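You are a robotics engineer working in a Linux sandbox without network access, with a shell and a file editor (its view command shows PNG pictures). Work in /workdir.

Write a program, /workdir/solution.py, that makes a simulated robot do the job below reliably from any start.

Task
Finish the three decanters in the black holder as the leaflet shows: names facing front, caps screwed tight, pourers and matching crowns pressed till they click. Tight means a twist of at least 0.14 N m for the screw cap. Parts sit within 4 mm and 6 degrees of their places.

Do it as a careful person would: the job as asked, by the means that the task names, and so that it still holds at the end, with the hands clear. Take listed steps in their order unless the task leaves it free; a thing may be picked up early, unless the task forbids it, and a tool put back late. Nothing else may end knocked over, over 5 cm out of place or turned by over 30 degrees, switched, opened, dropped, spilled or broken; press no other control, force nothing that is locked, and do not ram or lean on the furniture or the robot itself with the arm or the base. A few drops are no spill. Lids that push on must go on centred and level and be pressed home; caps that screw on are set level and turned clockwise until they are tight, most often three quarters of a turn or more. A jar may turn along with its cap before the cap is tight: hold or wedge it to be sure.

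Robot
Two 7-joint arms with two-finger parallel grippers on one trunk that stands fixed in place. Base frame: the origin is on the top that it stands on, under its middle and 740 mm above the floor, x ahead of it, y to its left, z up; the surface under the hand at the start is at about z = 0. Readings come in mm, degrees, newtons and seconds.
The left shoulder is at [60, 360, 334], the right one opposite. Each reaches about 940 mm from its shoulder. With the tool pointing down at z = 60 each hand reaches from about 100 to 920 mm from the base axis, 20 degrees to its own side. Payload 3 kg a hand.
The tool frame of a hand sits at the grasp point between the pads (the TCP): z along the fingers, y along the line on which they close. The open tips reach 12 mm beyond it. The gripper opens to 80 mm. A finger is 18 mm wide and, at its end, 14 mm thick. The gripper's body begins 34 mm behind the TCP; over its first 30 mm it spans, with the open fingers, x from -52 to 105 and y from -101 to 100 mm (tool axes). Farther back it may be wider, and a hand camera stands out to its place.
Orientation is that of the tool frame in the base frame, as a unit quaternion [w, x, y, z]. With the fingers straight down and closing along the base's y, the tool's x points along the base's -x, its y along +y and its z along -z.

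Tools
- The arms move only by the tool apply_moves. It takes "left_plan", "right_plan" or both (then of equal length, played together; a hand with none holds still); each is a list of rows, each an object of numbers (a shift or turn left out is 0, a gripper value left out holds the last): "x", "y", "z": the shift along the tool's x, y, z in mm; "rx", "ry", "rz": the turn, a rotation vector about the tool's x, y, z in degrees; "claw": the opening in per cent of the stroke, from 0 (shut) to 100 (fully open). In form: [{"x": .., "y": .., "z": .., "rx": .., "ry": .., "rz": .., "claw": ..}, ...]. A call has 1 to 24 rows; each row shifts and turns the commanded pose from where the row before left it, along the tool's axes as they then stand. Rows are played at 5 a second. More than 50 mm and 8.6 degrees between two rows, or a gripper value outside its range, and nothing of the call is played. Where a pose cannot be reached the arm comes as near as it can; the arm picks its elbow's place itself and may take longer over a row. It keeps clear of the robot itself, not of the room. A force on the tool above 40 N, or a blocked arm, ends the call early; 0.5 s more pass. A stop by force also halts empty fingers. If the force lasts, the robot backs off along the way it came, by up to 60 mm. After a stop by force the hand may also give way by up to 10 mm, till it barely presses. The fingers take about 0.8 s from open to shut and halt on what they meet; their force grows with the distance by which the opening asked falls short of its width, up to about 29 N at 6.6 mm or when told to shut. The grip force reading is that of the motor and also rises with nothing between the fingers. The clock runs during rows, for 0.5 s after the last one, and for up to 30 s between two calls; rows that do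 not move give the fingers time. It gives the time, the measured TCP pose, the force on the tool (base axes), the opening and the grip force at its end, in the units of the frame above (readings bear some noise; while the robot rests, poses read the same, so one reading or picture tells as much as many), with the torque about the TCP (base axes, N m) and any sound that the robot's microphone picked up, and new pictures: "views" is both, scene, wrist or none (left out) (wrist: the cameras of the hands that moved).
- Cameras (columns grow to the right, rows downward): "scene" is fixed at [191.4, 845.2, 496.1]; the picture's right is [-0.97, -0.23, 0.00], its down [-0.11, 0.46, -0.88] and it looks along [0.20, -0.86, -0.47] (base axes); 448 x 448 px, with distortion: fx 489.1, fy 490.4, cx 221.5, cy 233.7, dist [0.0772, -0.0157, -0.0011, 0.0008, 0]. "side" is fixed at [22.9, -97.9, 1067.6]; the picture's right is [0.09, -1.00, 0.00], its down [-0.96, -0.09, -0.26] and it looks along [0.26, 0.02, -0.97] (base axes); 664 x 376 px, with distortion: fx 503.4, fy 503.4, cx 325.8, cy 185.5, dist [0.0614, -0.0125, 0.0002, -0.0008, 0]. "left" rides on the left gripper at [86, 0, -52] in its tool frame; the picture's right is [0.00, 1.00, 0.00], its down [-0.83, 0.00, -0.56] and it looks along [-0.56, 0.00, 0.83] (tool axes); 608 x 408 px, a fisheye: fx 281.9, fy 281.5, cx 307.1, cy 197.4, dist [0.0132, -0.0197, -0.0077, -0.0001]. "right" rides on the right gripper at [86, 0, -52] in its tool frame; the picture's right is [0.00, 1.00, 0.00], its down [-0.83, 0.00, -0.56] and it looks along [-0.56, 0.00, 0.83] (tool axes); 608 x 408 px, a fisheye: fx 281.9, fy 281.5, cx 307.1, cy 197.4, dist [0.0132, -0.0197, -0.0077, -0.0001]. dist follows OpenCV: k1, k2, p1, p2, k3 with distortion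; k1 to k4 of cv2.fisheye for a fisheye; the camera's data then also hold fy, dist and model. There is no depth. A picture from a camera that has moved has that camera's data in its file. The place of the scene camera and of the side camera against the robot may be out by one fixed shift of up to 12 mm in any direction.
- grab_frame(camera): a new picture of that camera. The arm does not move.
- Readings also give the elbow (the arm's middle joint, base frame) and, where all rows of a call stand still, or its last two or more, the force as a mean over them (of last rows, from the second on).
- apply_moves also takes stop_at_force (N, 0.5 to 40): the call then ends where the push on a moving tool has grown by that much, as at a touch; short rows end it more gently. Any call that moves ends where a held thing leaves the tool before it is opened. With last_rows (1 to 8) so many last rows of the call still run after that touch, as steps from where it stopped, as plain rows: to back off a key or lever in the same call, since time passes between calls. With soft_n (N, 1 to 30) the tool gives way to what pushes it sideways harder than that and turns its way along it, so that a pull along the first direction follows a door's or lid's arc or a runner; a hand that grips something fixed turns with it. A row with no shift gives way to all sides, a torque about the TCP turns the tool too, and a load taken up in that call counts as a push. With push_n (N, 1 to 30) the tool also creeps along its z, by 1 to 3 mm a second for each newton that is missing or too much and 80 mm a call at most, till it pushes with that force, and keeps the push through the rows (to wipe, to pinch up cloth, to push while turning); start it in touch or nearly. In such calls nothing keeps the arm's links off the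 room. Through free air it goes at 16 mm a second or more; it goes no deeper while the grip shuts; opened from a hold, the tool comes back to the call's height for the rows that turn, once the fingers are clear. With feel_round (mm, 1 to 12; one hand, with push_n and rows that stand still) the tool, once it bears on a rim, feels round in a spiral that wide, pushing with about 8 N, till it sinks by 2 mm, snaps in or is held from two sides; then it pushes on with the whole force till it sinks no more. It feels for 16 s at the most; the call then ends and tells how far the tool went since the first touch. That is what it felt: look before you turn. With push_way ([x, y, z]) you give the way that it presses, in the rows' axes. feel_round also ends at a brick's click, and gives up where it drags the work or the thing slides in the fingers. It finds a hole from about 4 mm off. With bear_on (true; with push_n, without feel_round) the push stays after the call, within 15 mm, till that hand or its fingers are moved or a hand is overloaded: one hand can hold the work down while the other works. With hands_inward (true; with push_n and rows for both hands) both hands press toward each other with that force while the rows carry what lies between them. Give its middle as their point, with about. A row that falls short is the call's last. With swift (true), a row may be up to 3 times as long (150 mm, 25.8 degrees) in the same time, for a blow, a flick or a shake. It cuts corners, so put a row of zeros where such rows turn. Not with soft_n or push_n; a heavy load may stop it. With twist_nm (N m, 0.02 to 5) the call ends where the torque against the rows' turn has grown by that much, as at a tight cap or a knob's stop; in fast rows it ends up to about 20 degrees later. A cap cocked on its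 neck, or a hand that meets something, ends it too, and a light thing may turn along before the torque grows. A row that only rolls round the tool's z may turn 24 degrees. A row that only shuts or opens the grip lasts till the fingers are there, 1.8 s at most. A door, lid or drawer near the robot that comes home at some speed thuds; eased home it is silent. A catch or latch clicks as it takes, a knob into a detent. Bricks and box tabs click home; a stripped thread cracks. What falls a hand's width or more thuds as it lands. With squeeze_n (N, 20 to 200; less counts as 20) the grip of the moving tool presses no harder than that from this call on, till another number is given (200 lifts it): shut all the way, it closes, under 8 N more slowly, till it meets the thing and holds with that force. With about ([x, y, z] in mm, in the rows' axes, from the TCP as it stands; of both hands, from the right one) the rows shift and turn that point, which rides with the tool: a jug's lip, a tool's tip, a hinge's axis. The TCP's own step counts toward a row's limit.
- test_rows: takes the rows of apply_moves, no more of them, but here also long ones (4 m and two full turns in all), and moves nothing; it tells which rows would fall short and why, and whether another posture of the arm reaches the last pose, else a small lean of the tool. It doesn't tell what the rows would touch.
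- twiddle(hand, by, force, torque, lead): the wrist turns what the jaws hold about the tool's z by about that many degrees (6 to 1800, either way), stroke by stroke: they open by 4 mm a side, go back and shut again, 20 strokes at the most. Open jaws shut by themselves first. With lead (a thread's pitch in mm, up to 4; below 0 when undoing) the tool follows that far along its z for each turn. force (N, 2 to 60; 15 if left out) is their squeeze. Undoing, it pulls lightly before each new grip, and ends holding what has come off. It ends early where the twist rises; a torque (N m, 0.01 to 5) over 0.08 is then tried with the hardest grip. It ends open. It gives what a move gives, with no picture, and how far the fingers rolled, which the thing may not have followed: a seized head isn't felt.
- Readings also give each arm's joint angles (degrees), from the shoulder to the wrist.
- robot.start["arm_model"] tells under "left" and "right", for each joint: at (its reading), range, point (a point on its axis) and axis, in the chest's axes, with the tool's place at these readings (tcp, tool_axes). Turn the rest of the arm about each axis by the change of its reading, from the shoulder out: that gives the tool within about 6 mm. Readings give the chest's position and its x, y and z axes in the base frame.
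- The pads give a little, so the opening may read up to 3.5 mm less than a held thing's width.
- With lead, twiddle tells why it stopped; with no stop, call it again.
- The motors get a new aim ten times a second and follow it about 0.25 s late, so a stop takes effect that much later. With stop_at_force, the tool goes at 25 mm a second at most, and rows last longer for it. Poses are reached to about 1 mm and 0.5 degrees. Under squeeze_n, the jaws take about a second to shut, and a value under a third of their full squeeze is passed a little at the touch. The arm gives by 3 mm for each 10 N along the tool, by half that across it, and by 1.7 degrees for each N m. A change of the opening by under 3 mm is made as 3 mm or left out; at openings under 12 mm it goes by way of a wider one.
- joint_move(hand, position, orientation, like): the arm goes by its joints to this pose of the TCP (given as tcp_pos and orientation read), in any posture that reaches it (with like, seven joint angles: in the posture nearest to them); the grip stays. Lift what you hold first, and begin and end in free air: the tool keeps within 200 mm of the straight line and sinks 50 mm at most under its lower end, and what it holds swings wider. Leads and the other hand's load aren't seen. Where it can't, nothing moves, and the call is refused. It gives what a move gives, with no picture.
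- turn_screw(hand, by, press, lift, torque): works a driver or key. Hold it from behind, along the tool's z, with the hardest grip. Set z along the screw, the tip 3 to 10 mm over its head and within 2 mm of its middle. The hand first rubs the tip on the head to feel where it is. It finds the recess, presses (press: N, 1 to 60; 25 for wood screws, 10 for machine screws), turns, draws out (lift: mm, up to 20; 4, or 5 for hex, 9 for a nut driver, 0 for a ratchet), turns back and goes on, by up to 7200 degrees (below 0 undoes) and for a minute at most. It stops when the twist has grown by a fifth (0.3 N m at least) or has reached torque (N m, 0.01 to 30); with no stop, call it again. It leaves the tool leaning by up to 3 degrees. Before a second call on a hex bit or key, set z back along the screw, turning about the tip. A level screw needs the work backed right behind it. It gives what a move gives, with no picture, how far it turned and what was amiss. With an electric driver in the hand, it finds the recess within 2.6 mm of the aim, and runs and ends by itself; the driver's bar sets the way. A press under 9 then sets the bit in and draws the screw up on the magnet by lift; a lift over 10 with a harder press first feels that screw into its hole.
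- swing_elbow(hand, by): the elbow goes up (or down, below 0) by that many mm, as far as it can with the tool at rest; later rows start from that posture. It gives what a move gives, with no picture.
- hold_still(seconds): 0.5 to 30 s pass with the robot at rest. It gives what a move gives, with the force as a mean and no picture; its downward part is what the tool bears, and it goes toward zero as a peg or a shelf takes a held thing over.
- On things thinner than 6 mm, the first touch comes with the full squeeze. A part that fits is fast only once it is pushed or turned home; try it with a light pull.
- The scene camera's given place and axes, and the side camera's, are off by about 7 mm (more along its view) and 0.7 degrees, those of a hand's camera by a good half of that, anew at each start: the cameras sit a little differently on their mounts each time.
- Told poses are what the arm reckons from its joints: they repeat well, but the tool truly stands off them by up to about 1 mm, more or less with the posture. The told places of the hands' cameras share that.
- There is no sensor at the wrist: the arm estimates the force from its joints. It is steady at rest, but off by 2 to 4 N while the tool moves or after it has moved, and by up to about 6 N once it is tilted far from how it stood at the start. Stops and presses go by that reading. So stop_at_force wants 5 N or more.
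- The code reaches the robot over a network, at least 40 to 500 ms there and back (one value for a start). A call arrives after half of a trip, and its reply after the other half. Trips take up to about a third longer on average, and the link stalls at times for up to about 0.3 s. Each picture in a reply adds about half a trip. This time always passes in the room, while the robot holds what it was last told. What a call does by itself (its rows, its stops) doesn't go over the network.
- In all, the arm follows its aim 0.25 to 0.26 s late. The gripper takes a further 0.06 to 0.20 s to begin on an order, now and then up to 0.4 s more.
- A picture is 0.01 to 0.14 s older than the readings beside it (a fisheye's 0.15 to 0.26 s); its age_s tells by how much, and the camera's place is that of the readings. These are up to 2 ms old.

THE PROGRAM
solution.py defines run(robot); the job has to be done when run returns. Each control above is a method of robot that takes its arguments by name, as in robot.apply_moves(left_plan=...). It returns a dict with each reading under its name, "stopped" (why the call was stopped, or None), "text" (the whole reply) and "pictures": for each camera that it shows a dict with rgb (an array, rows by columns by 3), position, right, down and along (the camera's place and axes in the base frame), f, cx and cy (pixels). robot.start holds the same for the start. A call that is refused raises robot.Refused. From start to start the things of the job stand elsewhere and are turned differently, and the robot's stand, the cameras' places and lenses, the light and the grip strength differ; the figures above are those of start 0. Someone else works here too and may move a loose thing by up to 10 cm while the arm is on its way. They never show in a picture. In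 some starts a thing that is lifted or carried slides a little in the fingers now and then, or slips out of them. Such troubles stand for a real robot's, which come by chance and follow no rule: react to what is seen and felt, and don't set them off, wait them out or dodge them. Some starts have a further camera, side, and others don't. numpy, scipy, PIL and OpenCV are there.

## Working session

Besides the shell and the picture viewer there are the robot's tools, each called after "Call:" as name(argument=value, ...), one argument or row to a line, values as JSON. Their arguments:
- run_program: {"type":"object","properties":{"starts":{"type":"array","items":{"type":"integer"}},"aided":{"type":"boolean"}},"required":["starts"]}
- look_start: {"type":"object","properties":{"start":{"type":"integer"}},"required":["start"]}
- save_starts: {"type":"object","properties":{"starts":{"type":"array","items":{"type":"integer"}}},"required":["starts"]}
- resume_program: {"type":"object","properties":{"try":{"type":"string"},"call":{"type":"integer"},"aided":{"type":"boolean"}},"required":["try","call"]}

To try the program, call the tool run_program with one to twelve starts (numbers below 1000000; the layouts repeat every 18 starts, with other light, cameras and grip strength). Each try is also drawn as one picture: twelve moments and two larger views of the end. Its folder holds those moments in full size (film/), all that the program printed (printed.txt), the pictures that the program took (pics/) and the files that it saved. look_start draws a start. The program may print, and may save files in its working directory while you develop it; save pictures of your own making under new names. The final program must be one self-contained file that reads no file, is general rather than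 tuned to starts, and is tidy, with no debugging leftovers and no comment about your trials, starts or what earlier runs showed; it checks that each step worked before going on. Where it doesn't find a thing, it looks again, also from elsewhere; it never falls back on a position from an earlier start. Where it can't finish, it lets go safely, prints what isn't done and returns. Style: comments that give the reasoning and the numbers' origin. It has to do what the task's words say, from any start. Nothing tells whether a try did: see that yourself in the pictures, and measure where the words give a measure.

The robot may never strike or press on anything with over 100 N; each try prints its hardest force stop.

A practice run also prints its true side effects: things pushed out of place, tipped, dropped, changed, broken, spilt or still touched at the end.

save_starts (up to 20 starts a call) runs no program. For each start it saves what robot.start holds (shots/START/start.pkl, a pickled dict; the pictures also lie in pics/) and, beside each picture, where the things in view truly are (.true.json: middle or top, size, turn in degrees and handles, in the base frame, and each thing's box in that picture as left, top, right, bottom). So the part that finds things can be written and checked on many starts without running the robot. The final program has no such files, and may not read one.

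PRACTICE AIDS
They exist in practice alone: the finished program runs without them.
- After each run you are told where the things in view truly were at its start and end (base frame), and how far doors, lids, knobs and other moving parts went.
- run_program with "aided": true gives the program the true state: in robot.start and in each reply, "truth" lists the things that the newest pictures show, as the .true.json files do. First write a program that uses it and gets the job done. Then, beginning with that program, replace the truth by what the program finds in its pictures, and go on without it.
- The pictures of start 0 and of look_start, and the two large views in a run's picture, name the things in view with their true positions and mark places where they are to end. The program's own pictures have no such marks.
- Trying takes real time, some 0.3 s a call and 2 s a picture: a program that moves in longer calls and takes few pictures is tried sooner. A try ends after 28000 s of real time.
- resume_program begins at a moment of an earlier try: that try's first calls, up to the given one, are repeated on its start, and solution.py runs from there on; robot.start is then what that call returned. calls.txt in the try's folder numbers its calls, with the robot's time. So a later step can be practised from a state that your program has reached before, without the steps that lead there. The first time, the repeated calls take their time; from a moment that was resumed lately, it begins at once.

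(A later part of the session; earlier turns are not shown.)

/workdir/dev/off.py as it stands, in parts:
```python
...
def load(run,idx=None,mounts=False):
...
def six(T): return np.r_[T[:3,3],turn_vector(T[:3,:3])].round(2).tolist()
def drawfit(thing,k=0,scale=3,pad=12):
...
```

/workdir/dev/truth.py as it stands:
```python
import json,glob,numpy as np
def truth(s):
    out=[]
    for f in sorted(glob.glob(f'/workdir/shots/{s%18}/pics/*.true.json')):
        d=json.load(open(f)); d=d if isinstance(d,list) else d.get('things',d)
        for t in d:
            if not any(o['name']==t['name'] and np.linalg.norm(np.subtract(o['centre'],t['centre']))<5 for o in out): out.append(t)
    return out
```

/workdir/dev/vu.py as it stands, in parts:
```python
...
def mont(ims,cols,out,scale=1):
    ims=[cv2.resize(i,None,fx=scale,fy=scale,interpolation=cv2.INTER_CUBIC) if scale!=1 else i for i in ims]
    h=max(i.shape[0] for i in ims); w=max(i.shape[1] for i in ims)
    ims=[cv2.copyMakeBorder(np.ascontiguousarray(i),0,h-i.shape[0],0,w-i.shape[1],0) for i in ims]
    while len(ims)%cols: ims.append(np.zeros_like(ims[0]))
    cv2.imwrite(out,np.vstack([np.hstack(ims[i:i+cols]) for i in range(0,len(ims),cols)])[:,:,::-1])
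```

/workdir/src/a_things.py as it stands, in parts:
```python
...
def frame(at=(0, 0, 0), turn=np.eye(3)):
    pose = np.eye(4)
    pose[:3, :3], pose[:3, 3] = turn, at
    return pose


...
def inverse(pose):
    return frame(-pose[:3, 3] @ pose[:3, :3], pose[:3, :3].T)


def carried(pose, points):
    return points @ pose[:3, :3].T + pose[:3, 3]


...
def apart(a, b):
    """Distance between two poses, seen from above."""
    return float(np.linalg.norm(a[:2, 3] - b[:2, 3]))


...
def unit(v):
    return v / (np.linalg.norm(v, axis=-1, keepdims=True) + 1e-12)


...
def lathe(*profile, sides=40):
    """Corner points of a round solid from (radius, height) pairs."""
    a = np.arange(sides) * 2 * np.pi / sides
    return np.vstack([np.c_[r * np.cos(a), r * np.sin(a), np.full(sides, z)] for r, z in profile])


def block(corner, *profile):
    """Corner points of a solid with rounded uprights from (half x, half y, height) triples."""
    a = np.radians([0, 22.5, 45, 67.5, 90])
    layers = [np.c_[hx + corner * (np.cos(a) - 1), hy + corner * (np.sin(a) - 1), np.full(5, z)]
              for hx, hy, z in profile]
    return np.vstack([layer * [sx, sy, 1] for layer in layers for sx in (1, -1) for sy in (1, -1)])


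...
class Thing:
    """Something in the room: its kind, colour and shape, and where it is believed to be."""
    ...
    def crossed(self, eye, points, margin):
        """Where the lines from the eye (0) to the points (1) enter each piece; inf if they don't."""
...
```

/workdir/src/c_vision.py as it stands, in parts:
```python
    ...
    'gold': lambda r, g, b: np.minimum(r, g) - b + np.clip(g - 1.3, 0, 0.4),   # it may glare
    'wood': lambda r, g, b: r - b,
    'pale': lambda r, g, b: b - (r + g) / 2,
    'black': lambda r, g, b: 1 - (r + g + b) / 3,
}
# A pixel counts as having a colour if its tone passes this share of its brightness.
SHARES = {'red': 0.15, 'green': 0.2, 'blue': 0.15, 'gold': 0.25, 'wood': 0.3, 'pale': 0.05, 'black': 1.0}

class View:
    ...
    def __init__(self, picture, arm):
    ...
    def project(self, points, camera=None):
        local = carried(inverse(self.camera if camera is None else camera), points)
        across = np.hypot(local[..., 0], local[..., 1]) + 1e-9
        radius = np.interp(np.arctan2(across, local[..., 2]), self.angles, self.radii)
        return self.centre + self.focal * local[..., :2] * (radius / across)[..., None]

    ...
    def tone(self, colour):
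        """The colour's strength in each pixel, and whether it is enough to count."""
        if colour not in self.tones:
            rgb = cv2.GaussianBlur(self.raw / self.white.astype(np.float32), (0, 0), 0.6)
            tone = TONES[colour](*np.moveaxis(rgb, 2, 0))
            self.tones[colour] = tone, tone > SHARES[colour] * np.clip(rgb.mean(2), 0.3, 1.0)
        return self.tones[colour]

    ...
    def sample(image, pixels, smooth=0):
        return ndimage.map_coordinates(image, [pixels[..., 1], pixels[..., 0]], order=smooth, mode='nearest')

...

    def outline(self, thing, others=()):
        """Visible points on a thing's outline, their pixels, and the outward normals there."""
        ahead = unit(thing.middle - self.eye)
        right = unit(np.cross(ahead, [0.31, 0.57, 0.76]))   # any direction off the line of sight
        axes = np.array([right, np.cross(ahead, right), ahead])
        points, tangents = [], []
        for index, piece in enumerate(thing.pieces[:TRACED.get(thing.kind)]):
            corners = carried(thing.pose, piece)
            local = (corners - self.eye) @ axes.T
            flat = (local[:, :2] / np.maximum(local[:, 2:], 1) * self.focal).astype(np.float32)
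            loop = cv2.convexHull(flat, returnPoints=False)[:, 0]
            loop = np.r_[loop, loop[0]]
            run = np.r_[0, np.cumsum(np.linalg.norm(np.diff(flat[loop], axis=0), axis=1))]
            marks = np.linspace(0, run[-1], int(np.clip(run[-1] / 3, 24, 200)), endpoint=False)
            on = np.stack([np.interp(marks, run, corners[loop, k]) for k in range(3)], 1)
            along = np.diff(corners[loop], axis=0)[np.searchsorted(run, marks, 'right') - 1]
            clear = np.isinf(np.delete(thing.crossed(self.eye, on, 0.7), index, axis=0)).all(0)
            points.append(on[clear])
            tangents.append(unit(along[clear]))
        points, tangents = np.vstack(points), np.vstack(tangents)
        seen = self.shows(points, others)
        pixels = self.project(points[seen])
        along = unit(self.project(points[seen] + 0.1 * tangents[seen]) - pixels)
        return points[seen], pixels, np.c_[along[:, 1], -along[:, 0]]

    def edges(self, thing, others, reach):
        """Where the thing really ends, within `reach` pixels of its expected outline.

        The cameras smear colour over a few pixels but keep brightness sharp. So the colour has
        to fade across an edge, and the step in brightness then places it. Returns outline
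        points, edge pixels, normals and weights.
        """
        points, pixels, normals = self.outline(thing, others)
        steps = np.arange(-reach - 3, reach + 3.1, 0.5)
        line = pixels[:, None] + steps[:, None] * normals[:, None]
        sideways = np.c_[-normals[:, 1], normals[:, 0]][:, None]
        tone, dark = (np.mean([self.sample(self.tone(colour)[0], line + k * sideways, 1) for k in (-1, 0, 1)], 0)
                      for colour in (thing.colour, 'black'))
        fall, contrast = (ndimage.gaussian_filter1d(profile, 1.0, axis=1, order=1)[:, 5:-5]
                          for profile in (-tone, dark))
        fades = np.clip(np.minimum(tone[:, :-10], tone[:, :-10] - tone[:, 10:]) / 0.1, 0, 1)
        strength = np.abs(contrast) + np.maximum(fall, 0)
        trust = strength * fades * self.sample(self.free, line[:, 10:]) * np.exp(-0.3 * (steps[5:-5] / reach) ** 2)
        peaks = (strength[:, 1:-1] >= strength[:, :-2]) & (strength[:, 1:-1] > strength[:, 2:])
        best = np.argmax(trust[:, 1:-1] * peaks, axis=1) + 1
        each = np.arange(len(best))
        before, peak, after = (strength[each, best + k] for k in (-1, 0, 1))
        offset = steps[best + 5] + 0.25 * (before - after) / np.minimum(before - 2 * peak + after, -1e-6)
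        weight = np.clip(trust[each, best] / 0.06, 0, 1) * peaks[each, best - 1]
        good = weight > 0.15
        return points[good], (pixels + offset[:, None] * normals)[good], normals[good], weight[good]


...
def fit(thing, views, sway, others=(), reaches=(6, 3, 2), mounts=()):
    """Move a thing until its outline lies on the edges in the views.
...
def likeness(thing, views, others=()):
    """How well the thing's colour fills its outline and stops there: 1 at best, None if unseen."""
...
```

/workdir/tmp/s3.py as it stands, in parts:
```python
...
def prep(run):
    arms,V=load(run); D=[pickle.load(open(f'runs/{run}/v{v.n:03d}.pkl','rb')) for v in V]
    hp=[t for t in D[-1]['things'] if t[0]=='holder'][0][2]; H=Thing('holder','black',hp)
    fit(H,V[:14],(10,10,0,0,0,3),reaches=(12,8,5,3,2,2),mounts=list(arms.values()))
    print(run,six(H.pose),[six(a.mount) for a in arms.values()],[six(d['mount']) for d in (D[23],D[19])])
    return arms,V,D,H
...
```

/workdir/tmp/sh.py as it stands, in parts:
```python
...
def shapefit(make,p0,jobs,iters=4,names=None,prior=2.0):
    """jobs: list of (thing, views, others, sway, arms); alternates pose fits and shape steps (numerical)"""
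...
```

View /workdir/tmp/a.png

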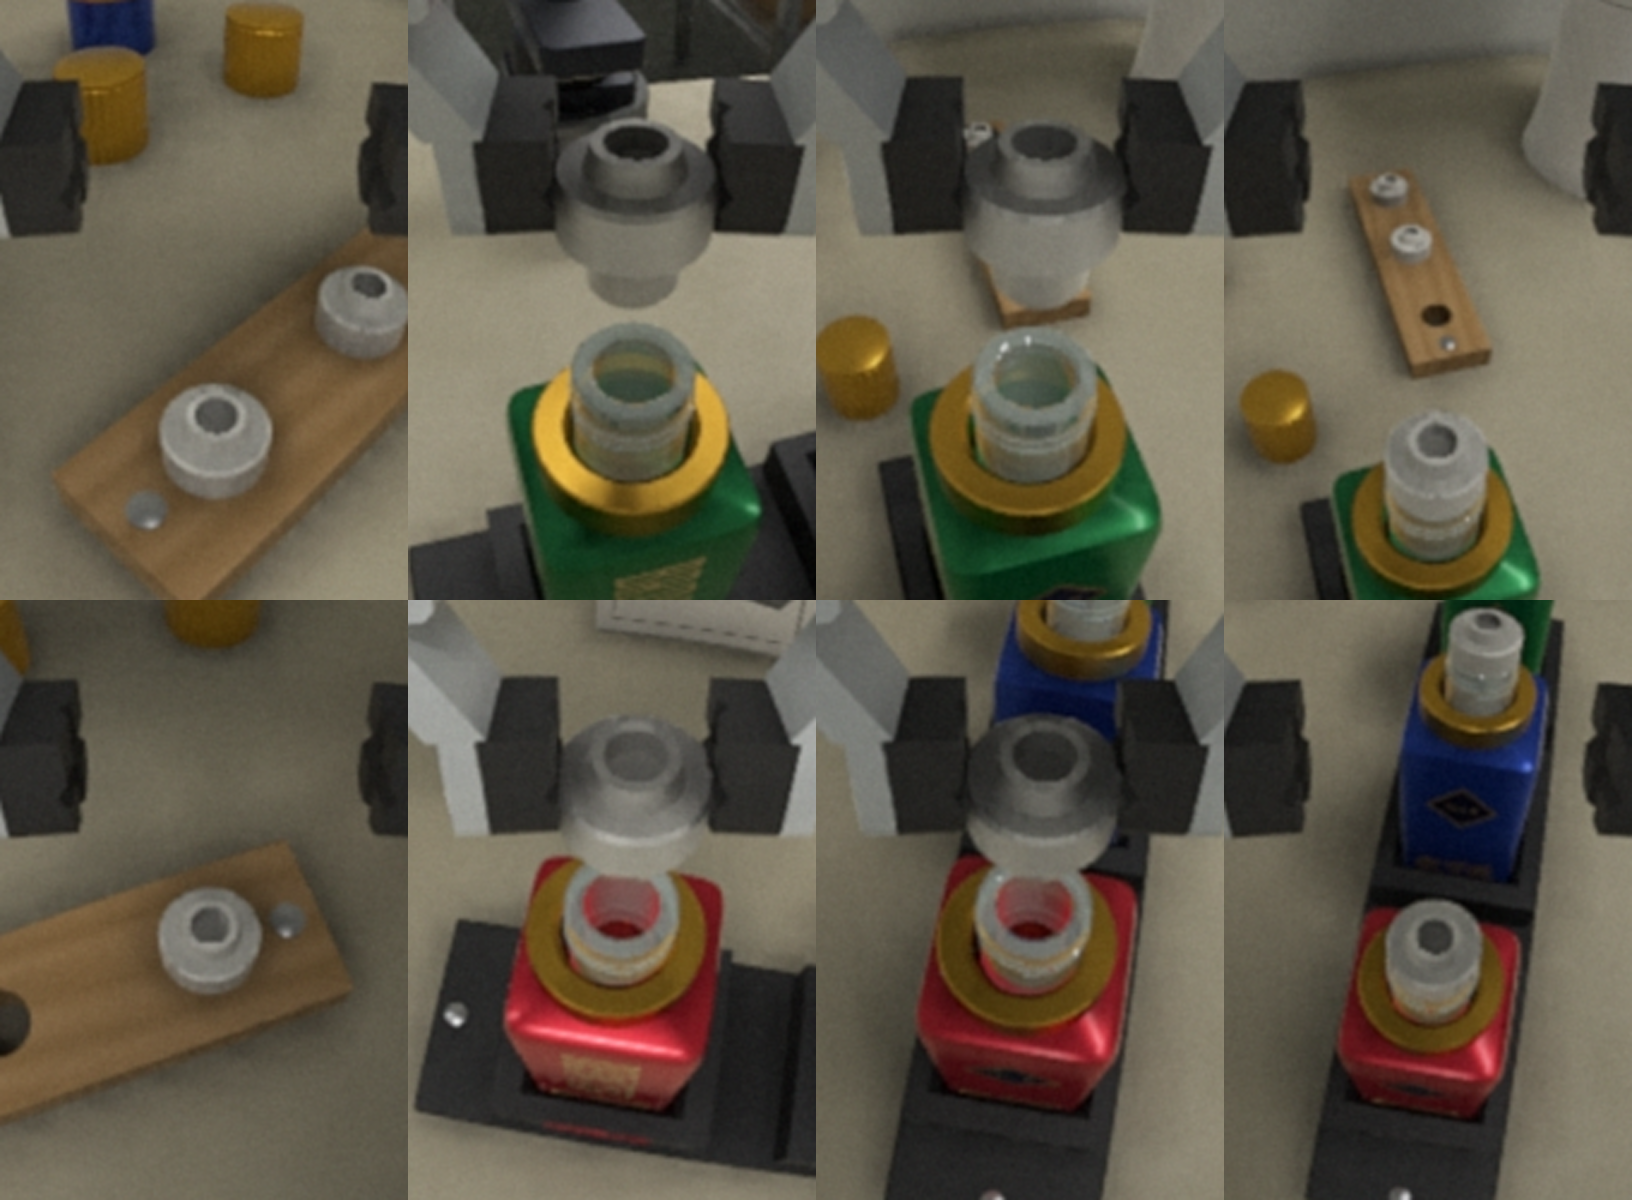

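```bash
cd /workdir; cat > tmp/s5.py <<'E'
exec(open('dev/off.py').read())
np.set_printoptions(suppress=True,precision=2,linewidth=200)
cal=pickle.load(open('tmp/cal.pkl','rb'))
def col(v,p):
    px=v.project(p); ok=v.sample(v.free,px)
    rgb=cv2.GaussianBlur(v.raw/v.white.astype(np.float32),(0,0),.6)
    return np.stack([v.sample(rgb[...,k],px,1) for k in range(3)],-1)[ok]
for s in (0,1,2,3,5,6,7,8,9):
    arms,V=load(f'014_start{s}'); arms['left'].mount,arms['right'].mount,hp,kp,lp=cal[s]; T=truth(s)
    P=np.array([t['centre'] for t in T if t['name']=='pourer']); C=np.array([t['centre'] for t in T if t['name']=='screw cap'])
    out=f'{s} white {V[3].white/V[3].white.mean()} '
    for nm,pts in (('pourer',np.vstack([P+[dx,dy,5] for dx,dy in ((7,0),(-7,0),(0,7),(0,-7))])),('wood',np.vstack([P+[dx,dy,-1] for dx,dy in ((15,22),(-15,22),(15,-22),(-15,-22))])),('cap',np.vstack([C,C+[0,0,10]]))):
        c=np.vstack([col(v,pts) for v in V if np.linalg.norm(v.eye-pts.mean(0))<480]); m=c.mean(1,keepdims=True)
        out+=f'| {nm} v {np.percentile(m,[10,50,90])} c {np.median(c/m,0)} b/r {np.percentile(c[:,2]/c[:,0],[10,90])}'
    print(out)
E
python3 tmp/s5.py
```

```text
0 white [1.05 1.04 0.91] | pourer v [0.84 1.03 1.25] c [0.96 0.98 1.07] b/r [1.1  1.14]| wood v [0.78 0.79 0.8 ] c [1.23 1.   0.77] b/r [0.61 0.64]| cap v [0.64 0.75 0.87] c [1.45 1.14 0.41] b/r [0.28 0.33]
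1 white [1.03 1.05 0.93] | pourer v [0.9  1.08 1.29] c [0.94 0.97 1.08] b/r [1.1  1.17]| wood v [0.68 0.78 0.88] c [1.21 1.   0.78] b/r [0.61 0.76]| cap v [0.55 0.64 0.81] c [1.46 1.14 0.4 ] b/r [0.22 0.3 ]
2 white [1.08 1.05 0.87] | pourer v [0.82 1.03 1.15] c [0.95 0.98 1.07] b/r [1.09 1.13]| wood v [0.61 0.81 0.85] c [1.21 1.   0.79] b/r [0.6  0.67]| cap v [0.48 0.61 0.74] c [1.47 1.15 0.37] b/r [0.18 0.29]
3 white [1.05 1.03 0.92] | pourer v [0.88 1.16 1.31] c [0.95 0.98 1.07] b/r [1.1  1.15]| wood v [0.74 0.83 0.99] c [1.22 1.   0.78] b/r [0.61 0.73]| cap v [0.52 0.65 0.86] c [1.45 1.14 0.41] b/r [0.2  0.29]
5 white [1.11 1.03 0.86] | pourer v [0.88 1.01 1.29] c [0.95 0.98 1.07] b/r [1.11 1.14]| wood v [0.65 0.77 0.88] c [1.2  1.01 0.79] b/r [0.63 0.69]| cap v [0.69 0.75 0.87] c [1.45 1.15 0.42] b/r [0.26 0.29]
6 white [1.11 1.05 0.84] | pourer v [0.87 1.07 1.29] c [0.95 0.97 1.08] b/r [1.1  1.16]| wood v [0.64 0.79 0.91] c [1.21 1.01 0.78] b/r [0.61 0.7 ]| cap v [0.51 0.64 0.82] c [1.46 1.15 0.39] b/r [0.18 0.3 ]
7 white [1.09 1.06 0.85] | pourer v [0.93 1.01 1.16] c [0.95 0.98 1.08] b/r [1.13 1.15]| wood v [0.61 0.77 0.86] c [1.21 1.   0.78] b/r [0.62 0.68]| cap v [0.53 0.67 0.79] c [1.46 1.15 0.39] b/r [0.19 0.27]
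8 white [1.06 1.04 0.9 ] | pourer v [0.81 1.04 1.26] c [0.95 0.98 1.07] b/r [1.09 1.15]| wood v [0.6  0.77 0.89] c [1.2  1.   0.79] b/r [0.64 0.71]| cap v [0.71 0.9  0.96] c [1.43 1.14 0.43] b/r [0.28 0.33]
9 white [1.13 1.02 0.85] | pourer v [0.97 1.14 1.3 ] c [0.95 0.97 1.08] b/r [1.12 1.16]| wood v [0.71 0.8  0.91] c [1.22 1.   0.77] b/r [0.62 0.69]| cap v [0.57 0.61 0.81] c [1.45 1.14 0.4 ] b/r [0.24 0.3 ]
```

```bash
cd /workdir; python3 - <<'E'
p='src/c_vision.py'; s=open(p).read()
s=s.replace("""    'wood': lambda r, g, b: r - b,
    'pale': lambda r, g, b: b - (r + g) / 2,
""","""    'wood': lambda r, g, b: np.minimum(r - b, 2 * b - 0.8 * r),                # far less vivid than gold
    'pale': lambda r, g, b: np.min([2 * b - r - g, 3 * np.minimum(r, g) - 2.1 * b, g - 0.42], 0),
""")
s=s.replace("'gold': 0.25, 'wood': 0.3, 'pale': 0.05,","'gold': 0.3, 'wood': 0.28, 'pale': 0.1,")
open(p,'w').write(s)
E
cat > tmp/s6.py <<'E'
exec(open('tmp/s3.py').read().split("if __name__")[0])
arms,V,D,H=prep('016_start4')
def mk(p):
    rp,rq,z0,rb,z1,zs,rs,top=p
    return [lathe((rb,z0),(rb,z1),(rs,zs)),lathe((rs,zs),(rs,top)),lathe((rp,0),(rq,z0))]
jobs=[]
for n in (36,37,38,39,40,41,42,43,44,45,46,47):
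    v,d=V[n-1],D[n-1]; th=[Thing(*t) for t in d['things']]
    t=min([t for t in th if t.kind=='pourer'],key=lambda t:apart(t.pose,v.tool))
    if n in (39,43,47): continue
    jobs.append((t,[v],[x for x in th if x is not t and x.kind!='rack']+([Thing('rack','wood',x.pose,[block(1,(22,85.5,0),(22,85.5,12))]) for x in th if x.kind=='rack']),(2,2,.4,0,0,0),[]))
p0=[j[0].pose for j in jobs]
shapefit(mk,[7.5,8,12,12,20,23,6.2,27],jobs,iters=5)
for j,p in zip(jobs,p0): print(j[1][0].n,len(j[0].miss),(np.abs(j[0].miss)<1).sum(),((j[0].pose-p)[:3,3]@j[1][0].tool[:3,:3]).round(2),round(j[0].bias,2),likeness(j[0],j[1],j[2]))
mont([cv2.resize(drawfit(j[0],0,4),(330,420)) for j in jobs],5,'tmp/a.png',1)
E
python3 tmp/s6.py
```

```text
016_start4 [295.62, 59.48, 0.0, 0.0, 0.0, 0.06] [[4.86, 3.24, 5.62, -0.75, 0.18, 0.16], [1.22, 2.65, 0.11, 0.06, 0.16, -0.16]] [[5.24, 4.35, 6.25, -0.62, 0.1, 0.15], [1.39, 3.55, 0.33, 0.16, 0.13, -0.17]]
0 [ 7.63  8.33 11.08 11.97 20.08 23.    6.03 26.75] med 0.409
1 [ 7.69  8.55 10.76 11.98 19.86 23.    6.01 26.44] med 0.306
2 [ 7.72  8.52 10.61 11.98 19.76 23.    6.23 26.16] med 0.25
3 [ 7.75  8.52 10.55 11.98 19.7  23.    6.32 26.05] med 0.214
4 [ 7.76  8.55 10.54 11.98 19.67 23.    6.33 26.03] med 0.218
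  sd [0.08 0.8  0.16 0.04 0.17 0.8  0.36 0.27]
36 24 24 [ 0.51  0.16 -0.09] -0.1 1.0
37 28 18 [-0.79 -0.2  -0.05] 0.03 0.51
38 37 37 [-0.36  0.31  0.59] 0.11 0.6274509803921569
40 28 28 [-1.59  0.32 -0.14] 0.03 0.9285714285714286
41 33 30 [-0.82 -0.36  0.23] 0.15 0.3695652173913043
42 31 30 [-1.23  0.23  0.23] -0.01 0.34782608695652173
44 27 27 [0.86 0.56 0.22] -0.12 0.9259259259259259
45 19 15 [ 0.41 -0.82  0.01] -0.07 0.8703703703703703
46 13 13 [ 1.12 -0.24  0.43] -0.01 0.5344827586206897
```

View /workdir/tmp/a.png

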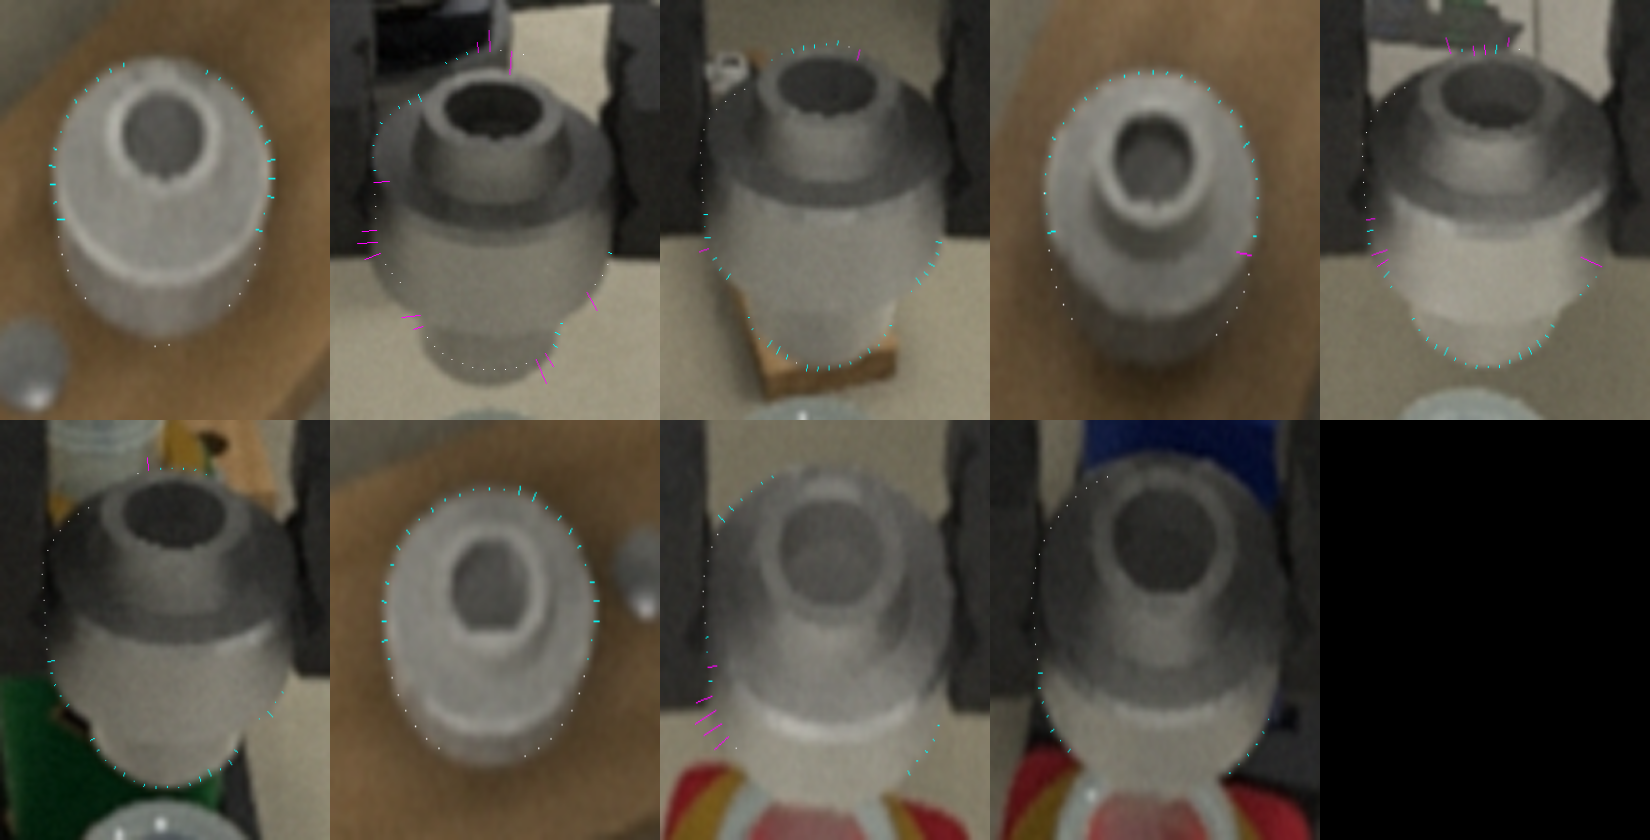

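```bash
cd /workdir; python3 - <<'E'
p='src/c_vision.py'; s=open(p).read()
s=s.replace('''    def outline(self, thing, others=()):
        """Visible points on a thing's outline, their pixels, and the outward normals there."""''','''    def outline(self, thing, others=(), inner=False):
        """Visible points on a thing's outline, their pixels, and the outward normals there.

        With `inner`, a piece's outline counts also where it lies in front of another piece.
        """''')
s=s.replace('''            clear = np.isinf(np.delete(thing.crossed(self.eye, on, 0.7), index, axis=0)).all(0)
''','''            margin, behind = (-0.7, 1) if inner else (0.7, np.inf)
            clear = (np.delete(thing.crossed(self.eye, on, margin), index, axis=0) >= behind).all(0)
''')
s=s.replace('''        to fade across an edge, and the step in brightness then places it. Returns outline
        points, edge pixels, normals and weights.
        """
        points, pixels, normals = self.outline(thing, others)
''','''        to fade across an edge, and the step in brightness then places it. A pourer takes on
        the colour of what is near it, so it goes by brightness alone, its inner edges too.
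        Returns outline points, edge pixels, normals and weights.
        """
        grey = thing.kind == 'pourer'
        points, pixels, normals = self.outline(thing, others, inner=grey)
''')
s=s.replace('''        fades = np.clip(np.minimum(tone[:, :-10], tone[:, :-10] - tone[:, 10:]) / 0.1, 0, 1)
        strength = np.abs(contrast) + np.maximum(fall, 0)
''','''        fades = 2 if grey else np.clip(np.minimum(tone[:, :-10], tone[:, :-10] - tone[:, 10:]) / 0.1, 0, 1)
        strength = np.abs(contrast) + (0 if grey else np.maximum(fall, 0))
''')
open(p,'w').write(s)
E
cat > tmp/s6.py <<'E'
exec(open('tmp/s3.py').read().split("if __name__")[0])
arms,V,D,H=prep('016_start4')
def mk(p):
    rp,rq,z0,rb,z1,zs,rs,rt,top,bore=p
    return [lathe((rb,z0),(rb,z1)),lathe((rb,z1),(rs,zs)),lathe((rs,zs),(rt,top)),lathe((bore,top-.1),(bore,top)),lathe((rp,0),(rq,z0))]
jobs=[]
for n in (36,37,38,40,41,42,44,45,46):
    v,d=V[n-1],D[n-1]; th=[Thing(*t) for t in d['things']]
    t=min([t for t in th if t.kind=='pourer'],key=lambda t:apart(t.pose,v.tool))
    jobs.append((t,v,[x for x in th if x is not t and x.kind!='rack']+([Thing('rack','wood',x.pose,[block(1,(22,85.5,0),(22,85.5,12))]) for x in th if x.kind=='rack']),t.pose))
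def score(p,final=False):
    tot=0;cnt=0
    for t,v,o,p0 in jobs:
        t.__init__('pourer','pale',p0 if final else t.pose,mk(p))
        fit(t,[v],(2,2,.4,0,0,0),o,(6,3,2) if final else (2,))
        tot+=np.minimum(t.miss**2,1).sum(); cnt+=len(t.miss)
    return tot/cnt
p=np.array([7.7,8.5,12,12,20,22,7,6.2,27,4.5]); best=score(p,True); best=score(p)
for st in (.6,.3):
  for rep in range(2):
    for k in (0,1,2,4,5,6,7,9):
        for sg in (1,-1):
            q=p.copy(); q[k]+=sg*st; sc=score(q)
            if sc<best: best,p=sc,q; break
    print(p.round(2),best)
score(p,True)
for t,v,o,p0 in jobs: print(v.n,len(t.miss),(np.abs(t.miss)<1).sum(),((t.pose-p0)[:3,3]@v.tool[:3,:3]).round(2),round(t.bias,2),likeness(t,[v],o))
mont([cv2.resize(drawfit(j[0],0,4),(330,420)) for j in jobs],5,'tmp/a.png',1)
E
python3 tmp/s6.py
```

```text
016_start4 [295.62, 59.48, 0.0, 0.0, 0.0, 0.06] [[4.86, 3.24, 5.62, -0.75, 0.18, 0.16], [1.22, 2.65, 0.11, 0.06, 0.16, -0.16]] [[5.24, 4.35, 6.25, -0.62, 0.1, 0.15], [1.39, 3.55, 0.33, 0.16, 0.13, -0.17]]
[ 7.7  9.1 12.  12.  20.6 22.   7.6  6.2 27.   4.5] 0.39307936053985465
[ 7.1  9.7 11.4 12.  21.2 22.6  7.6  6.8 27.   4.5] 0.3063481736244475
[ 7.4 10.  11.4 12.  21.5 22.6  7.6  6.5 27.   4.5] 0.24421398480626105
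[ 7.4 10.  11.4 12.  21.5 22.6  7.6  6.5 27.   4.5] 0.24421398480626105
36 121 116 [1.76 0.21 0.05] 0.1 None
37 134 93 [1.84 0.52 0.99] 0.72 0.26923076923076916
38 127 83 [1.32 0.51 0.54] 0.31 0.641025641025641
40 120 118 [-0.38  0.37  0.01] 0.25 None
41 133 104 [ 0.19 -0.19  0.55] 0.44 0.43333333333333335
42 122 91 [-0.3   0.23  0.41] 0.36 0.3636363636363637
44 121 116 [1.53 0.64 0.56] 0.16 None
45 134 104 [ 1.5  -0.32  0.86] 0.36 None
46 137 105 [ 1.22 -0.28  0.63] 0.01 None
```

View /workdir/tmp/a.png

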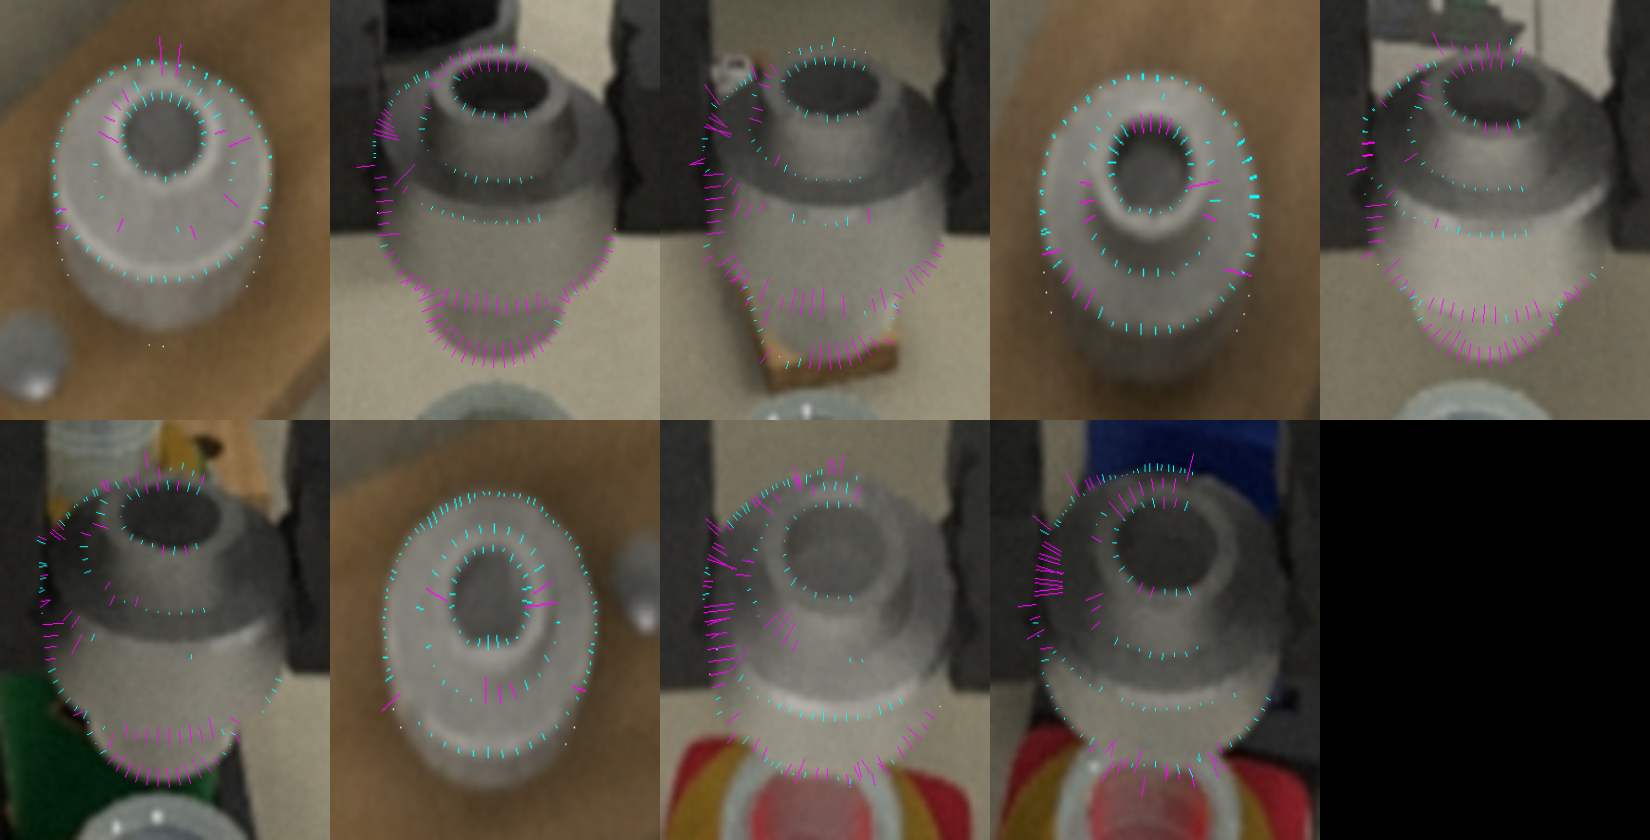

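```bash
cd /workdir; cat > tmp/s7.py <<'E'
exec(open('tmp/s3.py').read().split("if __name__")[0])
arms,V,D,H=prep('016_start4')
ims=[]
for n in (36,37,38,40,41,42,44,45,46):
    v,d=V[n-1],D[n-1]; th=[Thing(*t) for t in d['things']]
    t=min([t for t in th if t.kind=='pourer'],key=lambda t:apart(t.pose,v.tool))
    # rectify on the plane through the axis, facing the camera: front profile line
    towards=unit((v.eye-t.middle)*[1,1,0]); side=np.cross(Z,towards)
    c=v.project(t.middle); sc=8 if n not in (36,40,44) else 11
    lo=(c-[220/sc*1.25,300/sc*1.15]).astype(int); hi=(c+[220/sc*1.25,300/sc*1.15]).astype(int)
    im=cv2.resize(v.raw[lo[1]:hi[1],lo[0]:hi[0]],None,fx=sc,fy=sc,interpolation=cv2.INTER_CUBIC)
    off={36:(.5,.16),37:(-.4,.3),38:(-.4,.3),40:(-1.6,.3),41:(-1,0),42:(-1,0),44:(.9,.5),45:(.6,-.3),46:(.6,-.3)}[n]
    t.pose=frame(v.tool[:3,:2]@off*[1,1,0])@t.pose
    for r,z in ((4.5,27),(6.3,27),(12,20),(12,12),(7.7,0)):
        for q in v.project(carried(t.pose,lathe((r,z)))): cv2.circle(im,tuple(((q-lo+.5)*sc).astype(int)),1,(255,0,255),-1)
    ims.append(cv2.resize(im[::-1,::-1],(400,500)))
mont(ims,5,'tmp/a.png',1)
E
python3 tmp/s7.py
```

```text
016_start4 [295.62, 59.48, 0.0, 0.0, 0.0, 0.06] [[4.86, 3.24, 5.62, -0.75, 0.18, 0.16], [1.22, 2.65, 0.11, 0.06, 0.16, -0.16]] [[5.24, 4.35, 6.25, -0.62, 0.1, 0.15], [1.39, 3.55, 0.33, 0.16, 0.13, -0.17]]
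```

View /workdir/tmp/a.png

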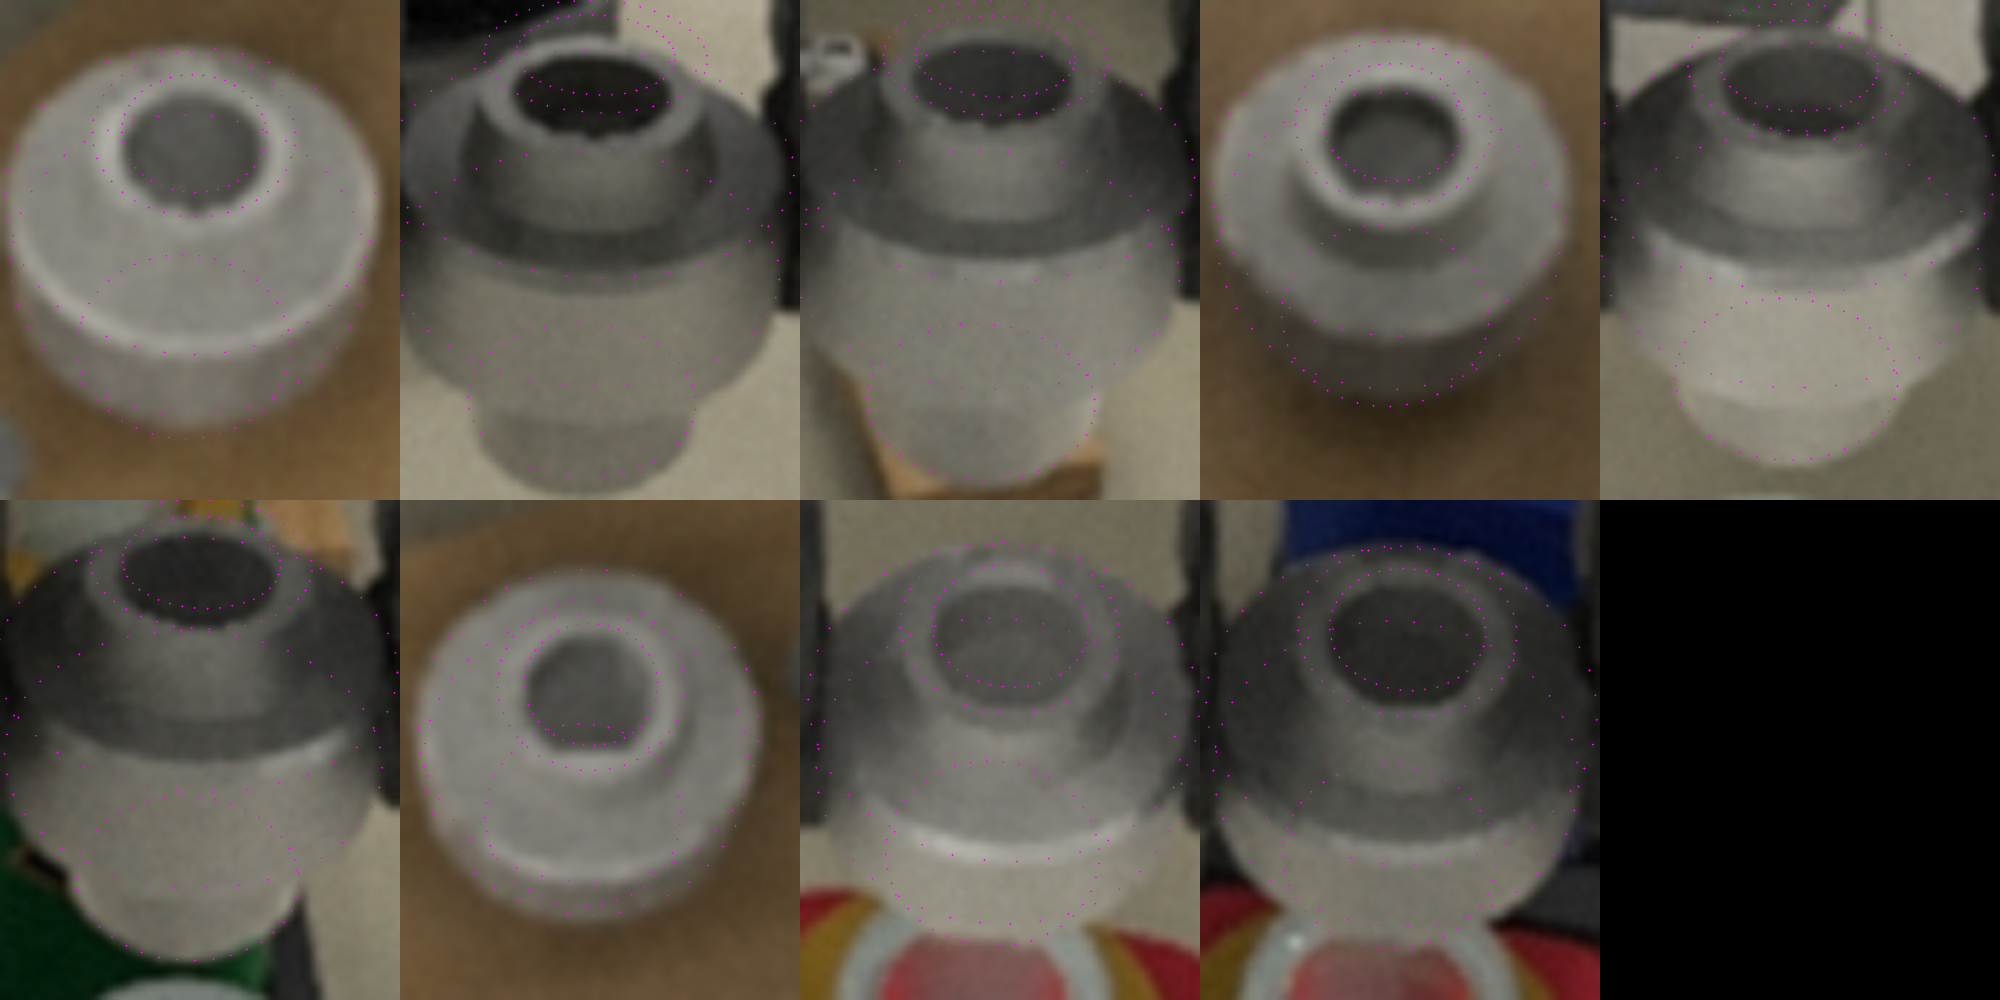

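```bash
cd /workdir; cat > tmp/s8.py <<'E'
exec(open('dev/off.py').read())
arms,V=load('016_start4')
for v in V: print(v.n,v.arm.side[0],six(inverse(v.tool)@v.told),end=' | ')
d=pickle.load(open('runs/016_start4/v037.pkl','rb')); print({k:v for k,v in d['pic'].items() if k!='rgb'})
E
python3 tmp/s8.py; grep -n "grab_frame" runs/016_start4/calls.txt | head -3; sed -n 1,12p runs/016_start4/calls.txt | cut -c1-200
```

```text
1 l [86.04, -0.49, -52.39, -26.74, -26.84, 87.09] | 2 l [86.39, -0.26, -52.52, -26.77, -26.8, 87.15] | 3 l [86.19, -0.47, -52.47, -26.82, -26.86, 87.1] | 4 r [85.24, -0.88, -52.32, -26.77, -26.78, 87.08] | 5 r [85.3, -0.3, -52.36, -26.8, -26.8, 87.08] | 6 r [85.21, -0.45, -52.23, -26.75, -26.8, 87.12] | 7 r [84.99, 0.28, -52.16, -26.79, -26.8, 87.06] | 8 r [86.08, -0.86, -52.54, -26.78, -26.73, 87.13] | 9 r [87.55, -0.23, -52.06, -26.8, -26.87, 87.08] | 10 r [86.69, 1.23, -52.23, -26.88, -26.88, 87.03] | 11 l [86.61, -0.4, -52.59, -26.82, -26.84, 87.05] | 12 l [85.9, -0.03, -52.3, -26.81, -26.92, 87.09] | 13 l [86.37, 0.29, -52.21, -26.9, -26.84, 87.15] | 14 l [86.56, 0.37, -52.35, -26.7, -26.84, 87.17] | 15 r [87.18, -0.79, -52.05, -26.71, -26.81, 87.14] | 16 r [86.24, -1.21, -52.27, -26.73, -26.87, 87.09] | 17 r [86.36, -0.87, -51.93, -26.8, -26.91, 87.13] | 18 r [85.33, -0.83, -51.7, -26.77, -26.78, 87.11] | 19 r [87.44, -0.82, -51.86, -26.73, -26.82, 87.1] | 20 r [87.34, -0.88, -51.99, -26.76, -26.79, 87.15] | 21 r [86.58, 1.05, -52.03, -26.79, -26.83, 87.13] | 22 r [86.06, -0.88, -52.29, -26.73, -26.82, 87.05] | 23 r [85.68, -0.99, -52.19, -26.79, -26.82, 87.11] | 24 l [86.15, -0.43, -52.14, -26.92, -26.79, 87.04] | 25 l [86.58, 0.19, -52.52, -26.84, -26.82, 87.08] | 26 l [85.84, 0.35, -52.27, -26.79, -26.96, 87.15] | 27 l [86.08, 0.2, -52.1, -26.85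, -26.88, 87.0] | 28 r [85.37, 0.39, -51.7, -26.8, -26.91, 87.04] | 29 r [87.75, 0.58, -52.22, -26.81, -26.8, 87.17] | 30 r [86.74, -0.64, -52.07, -26.69, -26.87, 87.43] | 31 r [86.72, -0.79, -52.27, -26.79, -26.76, 87.08] | 32 r [87.55, 0.17, -52.37, -26.77, -26.8, 87.12] | 33 r [87.42, 0.57, -51.94, -26.85, -26.8, 87.14] | 34 r [86.82, -1.05, -51.93, -26.72, -26.84, 87.13] | 35 r [87.0, -0.85, -52.06, -26.71, -26.85, 87.09] | 36 l [86.13, -0.04, -52.5, -26.81, -26.91, 87.08] | 37 l [86.63, 0.36, -52.07, -26.73, -26.78, 87.09] | 38 l [85.86, 0.39, -52.28, -26.76, -26.91, 87.05] | 39 l [85.93, 0.27, -52.08, -26.84, -26.9, 87.09] | 40 l [86.84, -0.05, -52.52, -26.77, -26.75, 87.09] | 41 l [86.32, -0.31, -52.32, -26.75, -26.78, 87.17] | 42 l [86.17, -0.09, -52.52, -26.93, -26.75, 87.08] | 43 l [85.84, -0.0, -52.49, -26.75, -26.77, 87.11] | 44 l [86.14, -0.47, -52.4, -26.84, -26.76, 87.05] | 45 l [86.25, -0.28, -52.28, -26.77, -26.83, 87.13] | 46 l [86.25, -0.17, -52.47, -26.81, -26.82, 87.06] | 47 l [86.31, 0.06, -52.32, -26.77, -26.75, 87.09] | 48 l [86.88, 0.25, -52.23, -26.79, -26.82, 87.07] | 49 l [86.07, -0.44, -52.29, -26.79, -26.76, 87.1] | 50 l [86.26, -0.18, -52.37, -26.82, -26.83, 87.18] | 51 l [85.94, -0.08, -52.32, -26.78, -26.86, 87.11] | 52 l [86.58, 0.44, -52.54, -26.7, -26.77, 87.14] | 53 l [86.18, -0.1, -52.15, -26.82, -26.86, 87.09] | 54 l [86.15, 0.14, -52.34, -26.86, -26.71, 87.06] | 55 l [86.01, 0.04, -52.27, -26.86, -26.79, 87.09] | 56 l [86.56, -0.17, -52.13, -26.89, -26.7, 87.13] | 57 l [86.2, -0.42, -52.56, -26.75, -26.72, 87.1] | 58 l [86.13, 0.14, -52.46, -26.92, -26.84, 87.05] | 59 l [86.33, 0.24, -52.57, -26.88, -26.75, 87.11] | 60 l [86.21, -0.41, -52.44, -26.79, -26.78, 87.12] | 61 l [86.84, 0.26, -52.35, -26.87, -26.77, 87.17] | 62 l [86.16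, -0.12, -52.22, -26.9, -26.77, 87.03] | 63 l [86.1, -0.1, -52.49, -26.74, -26.73, 87.12] | 64 r [85.07, -0.24, -52.12, -26.75, -26.82, 87.09] | 65 r [87.19, 0.89, -51.99, -26.81, -26.8, 87.13] | 66 r [87.52, -0.8, -51.56, -26.81, -26.89, 87.08] | 67 r [87.28, -0.68, -52.0, -26.77, -26.77, 87.12] | 68 r [85.76, -0.64, -51.85, -26.85, -26.86, 87.04] | 69 r [85.57, -0.84, -51.91, -26.76, -26.86, 87.07] | 70 r [87.27, -1.04, -52.06, -26.75, -26.76, 87.04] | 71 r [85.29, -0.7, -51.94, -26.81, -26.74, 87.01] | 72 r [86.89, -1.21, -51.99, -26.77, -26.73, 87.11] | 73 r [85.57, -0.71, -52.29, -26.7, -26.84, 87.05] | 74 r [87.01, -0.92, -51.95, -26.83, -26.74, 87.11] | 75 r [85.45, -0.49, -52.04, -26.77, -26.91, 87.02] | 76 r [86.98, -0.98, -52.02, -26.78, -26.72, 87.08] | 77 r [85.61, -0.36, -52.09, -26.71, -26.77, 87.14] | 78 r [87.18, -1.39, -52.03, -26.8, -26.79, 87.01] | 79 r [85.53, -0.66, -52.01, -26.76, -26.81, 87.15] | 80 r [87.17, -0.95, -51.97, -26.72, -26.81, 87.01] | {'position': array([378.2, -74.5, 246.3]), 'right': array([-0.258 , -0.9662, -0.0019]), 'down': array([-0.7975,  0.2118,  0.565 ]), 'along': array([-0.5454,  0.1473, -0.8251]), 'f': 281.9, 'cx': 307.1, 'cy': 197.4, 'fy': 281.5, 'dist': array([ 0.0132, -0.0197, -0.0077, -0.0001]), 'model': 'fisheye', 'age_s': 0.21}
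6:6 7.7 s grab_frame
9:9 10.6 s grab_frame
12:12 13.5 s grab_frame
1 1.0 s apply_moves
2 2.4 s apply_moves
3 4.9 s joint_move
4 6.5 s joint_move
5 7.6 s hold_still
6 7.7 s grab_frame
7 9.5 s joint_move
8 10.6 s hold_still
9 10.6 s grab_frame
10 12.4 s joint_move
11 13.4 s hold_still
12 13.5 s grab_frame
```

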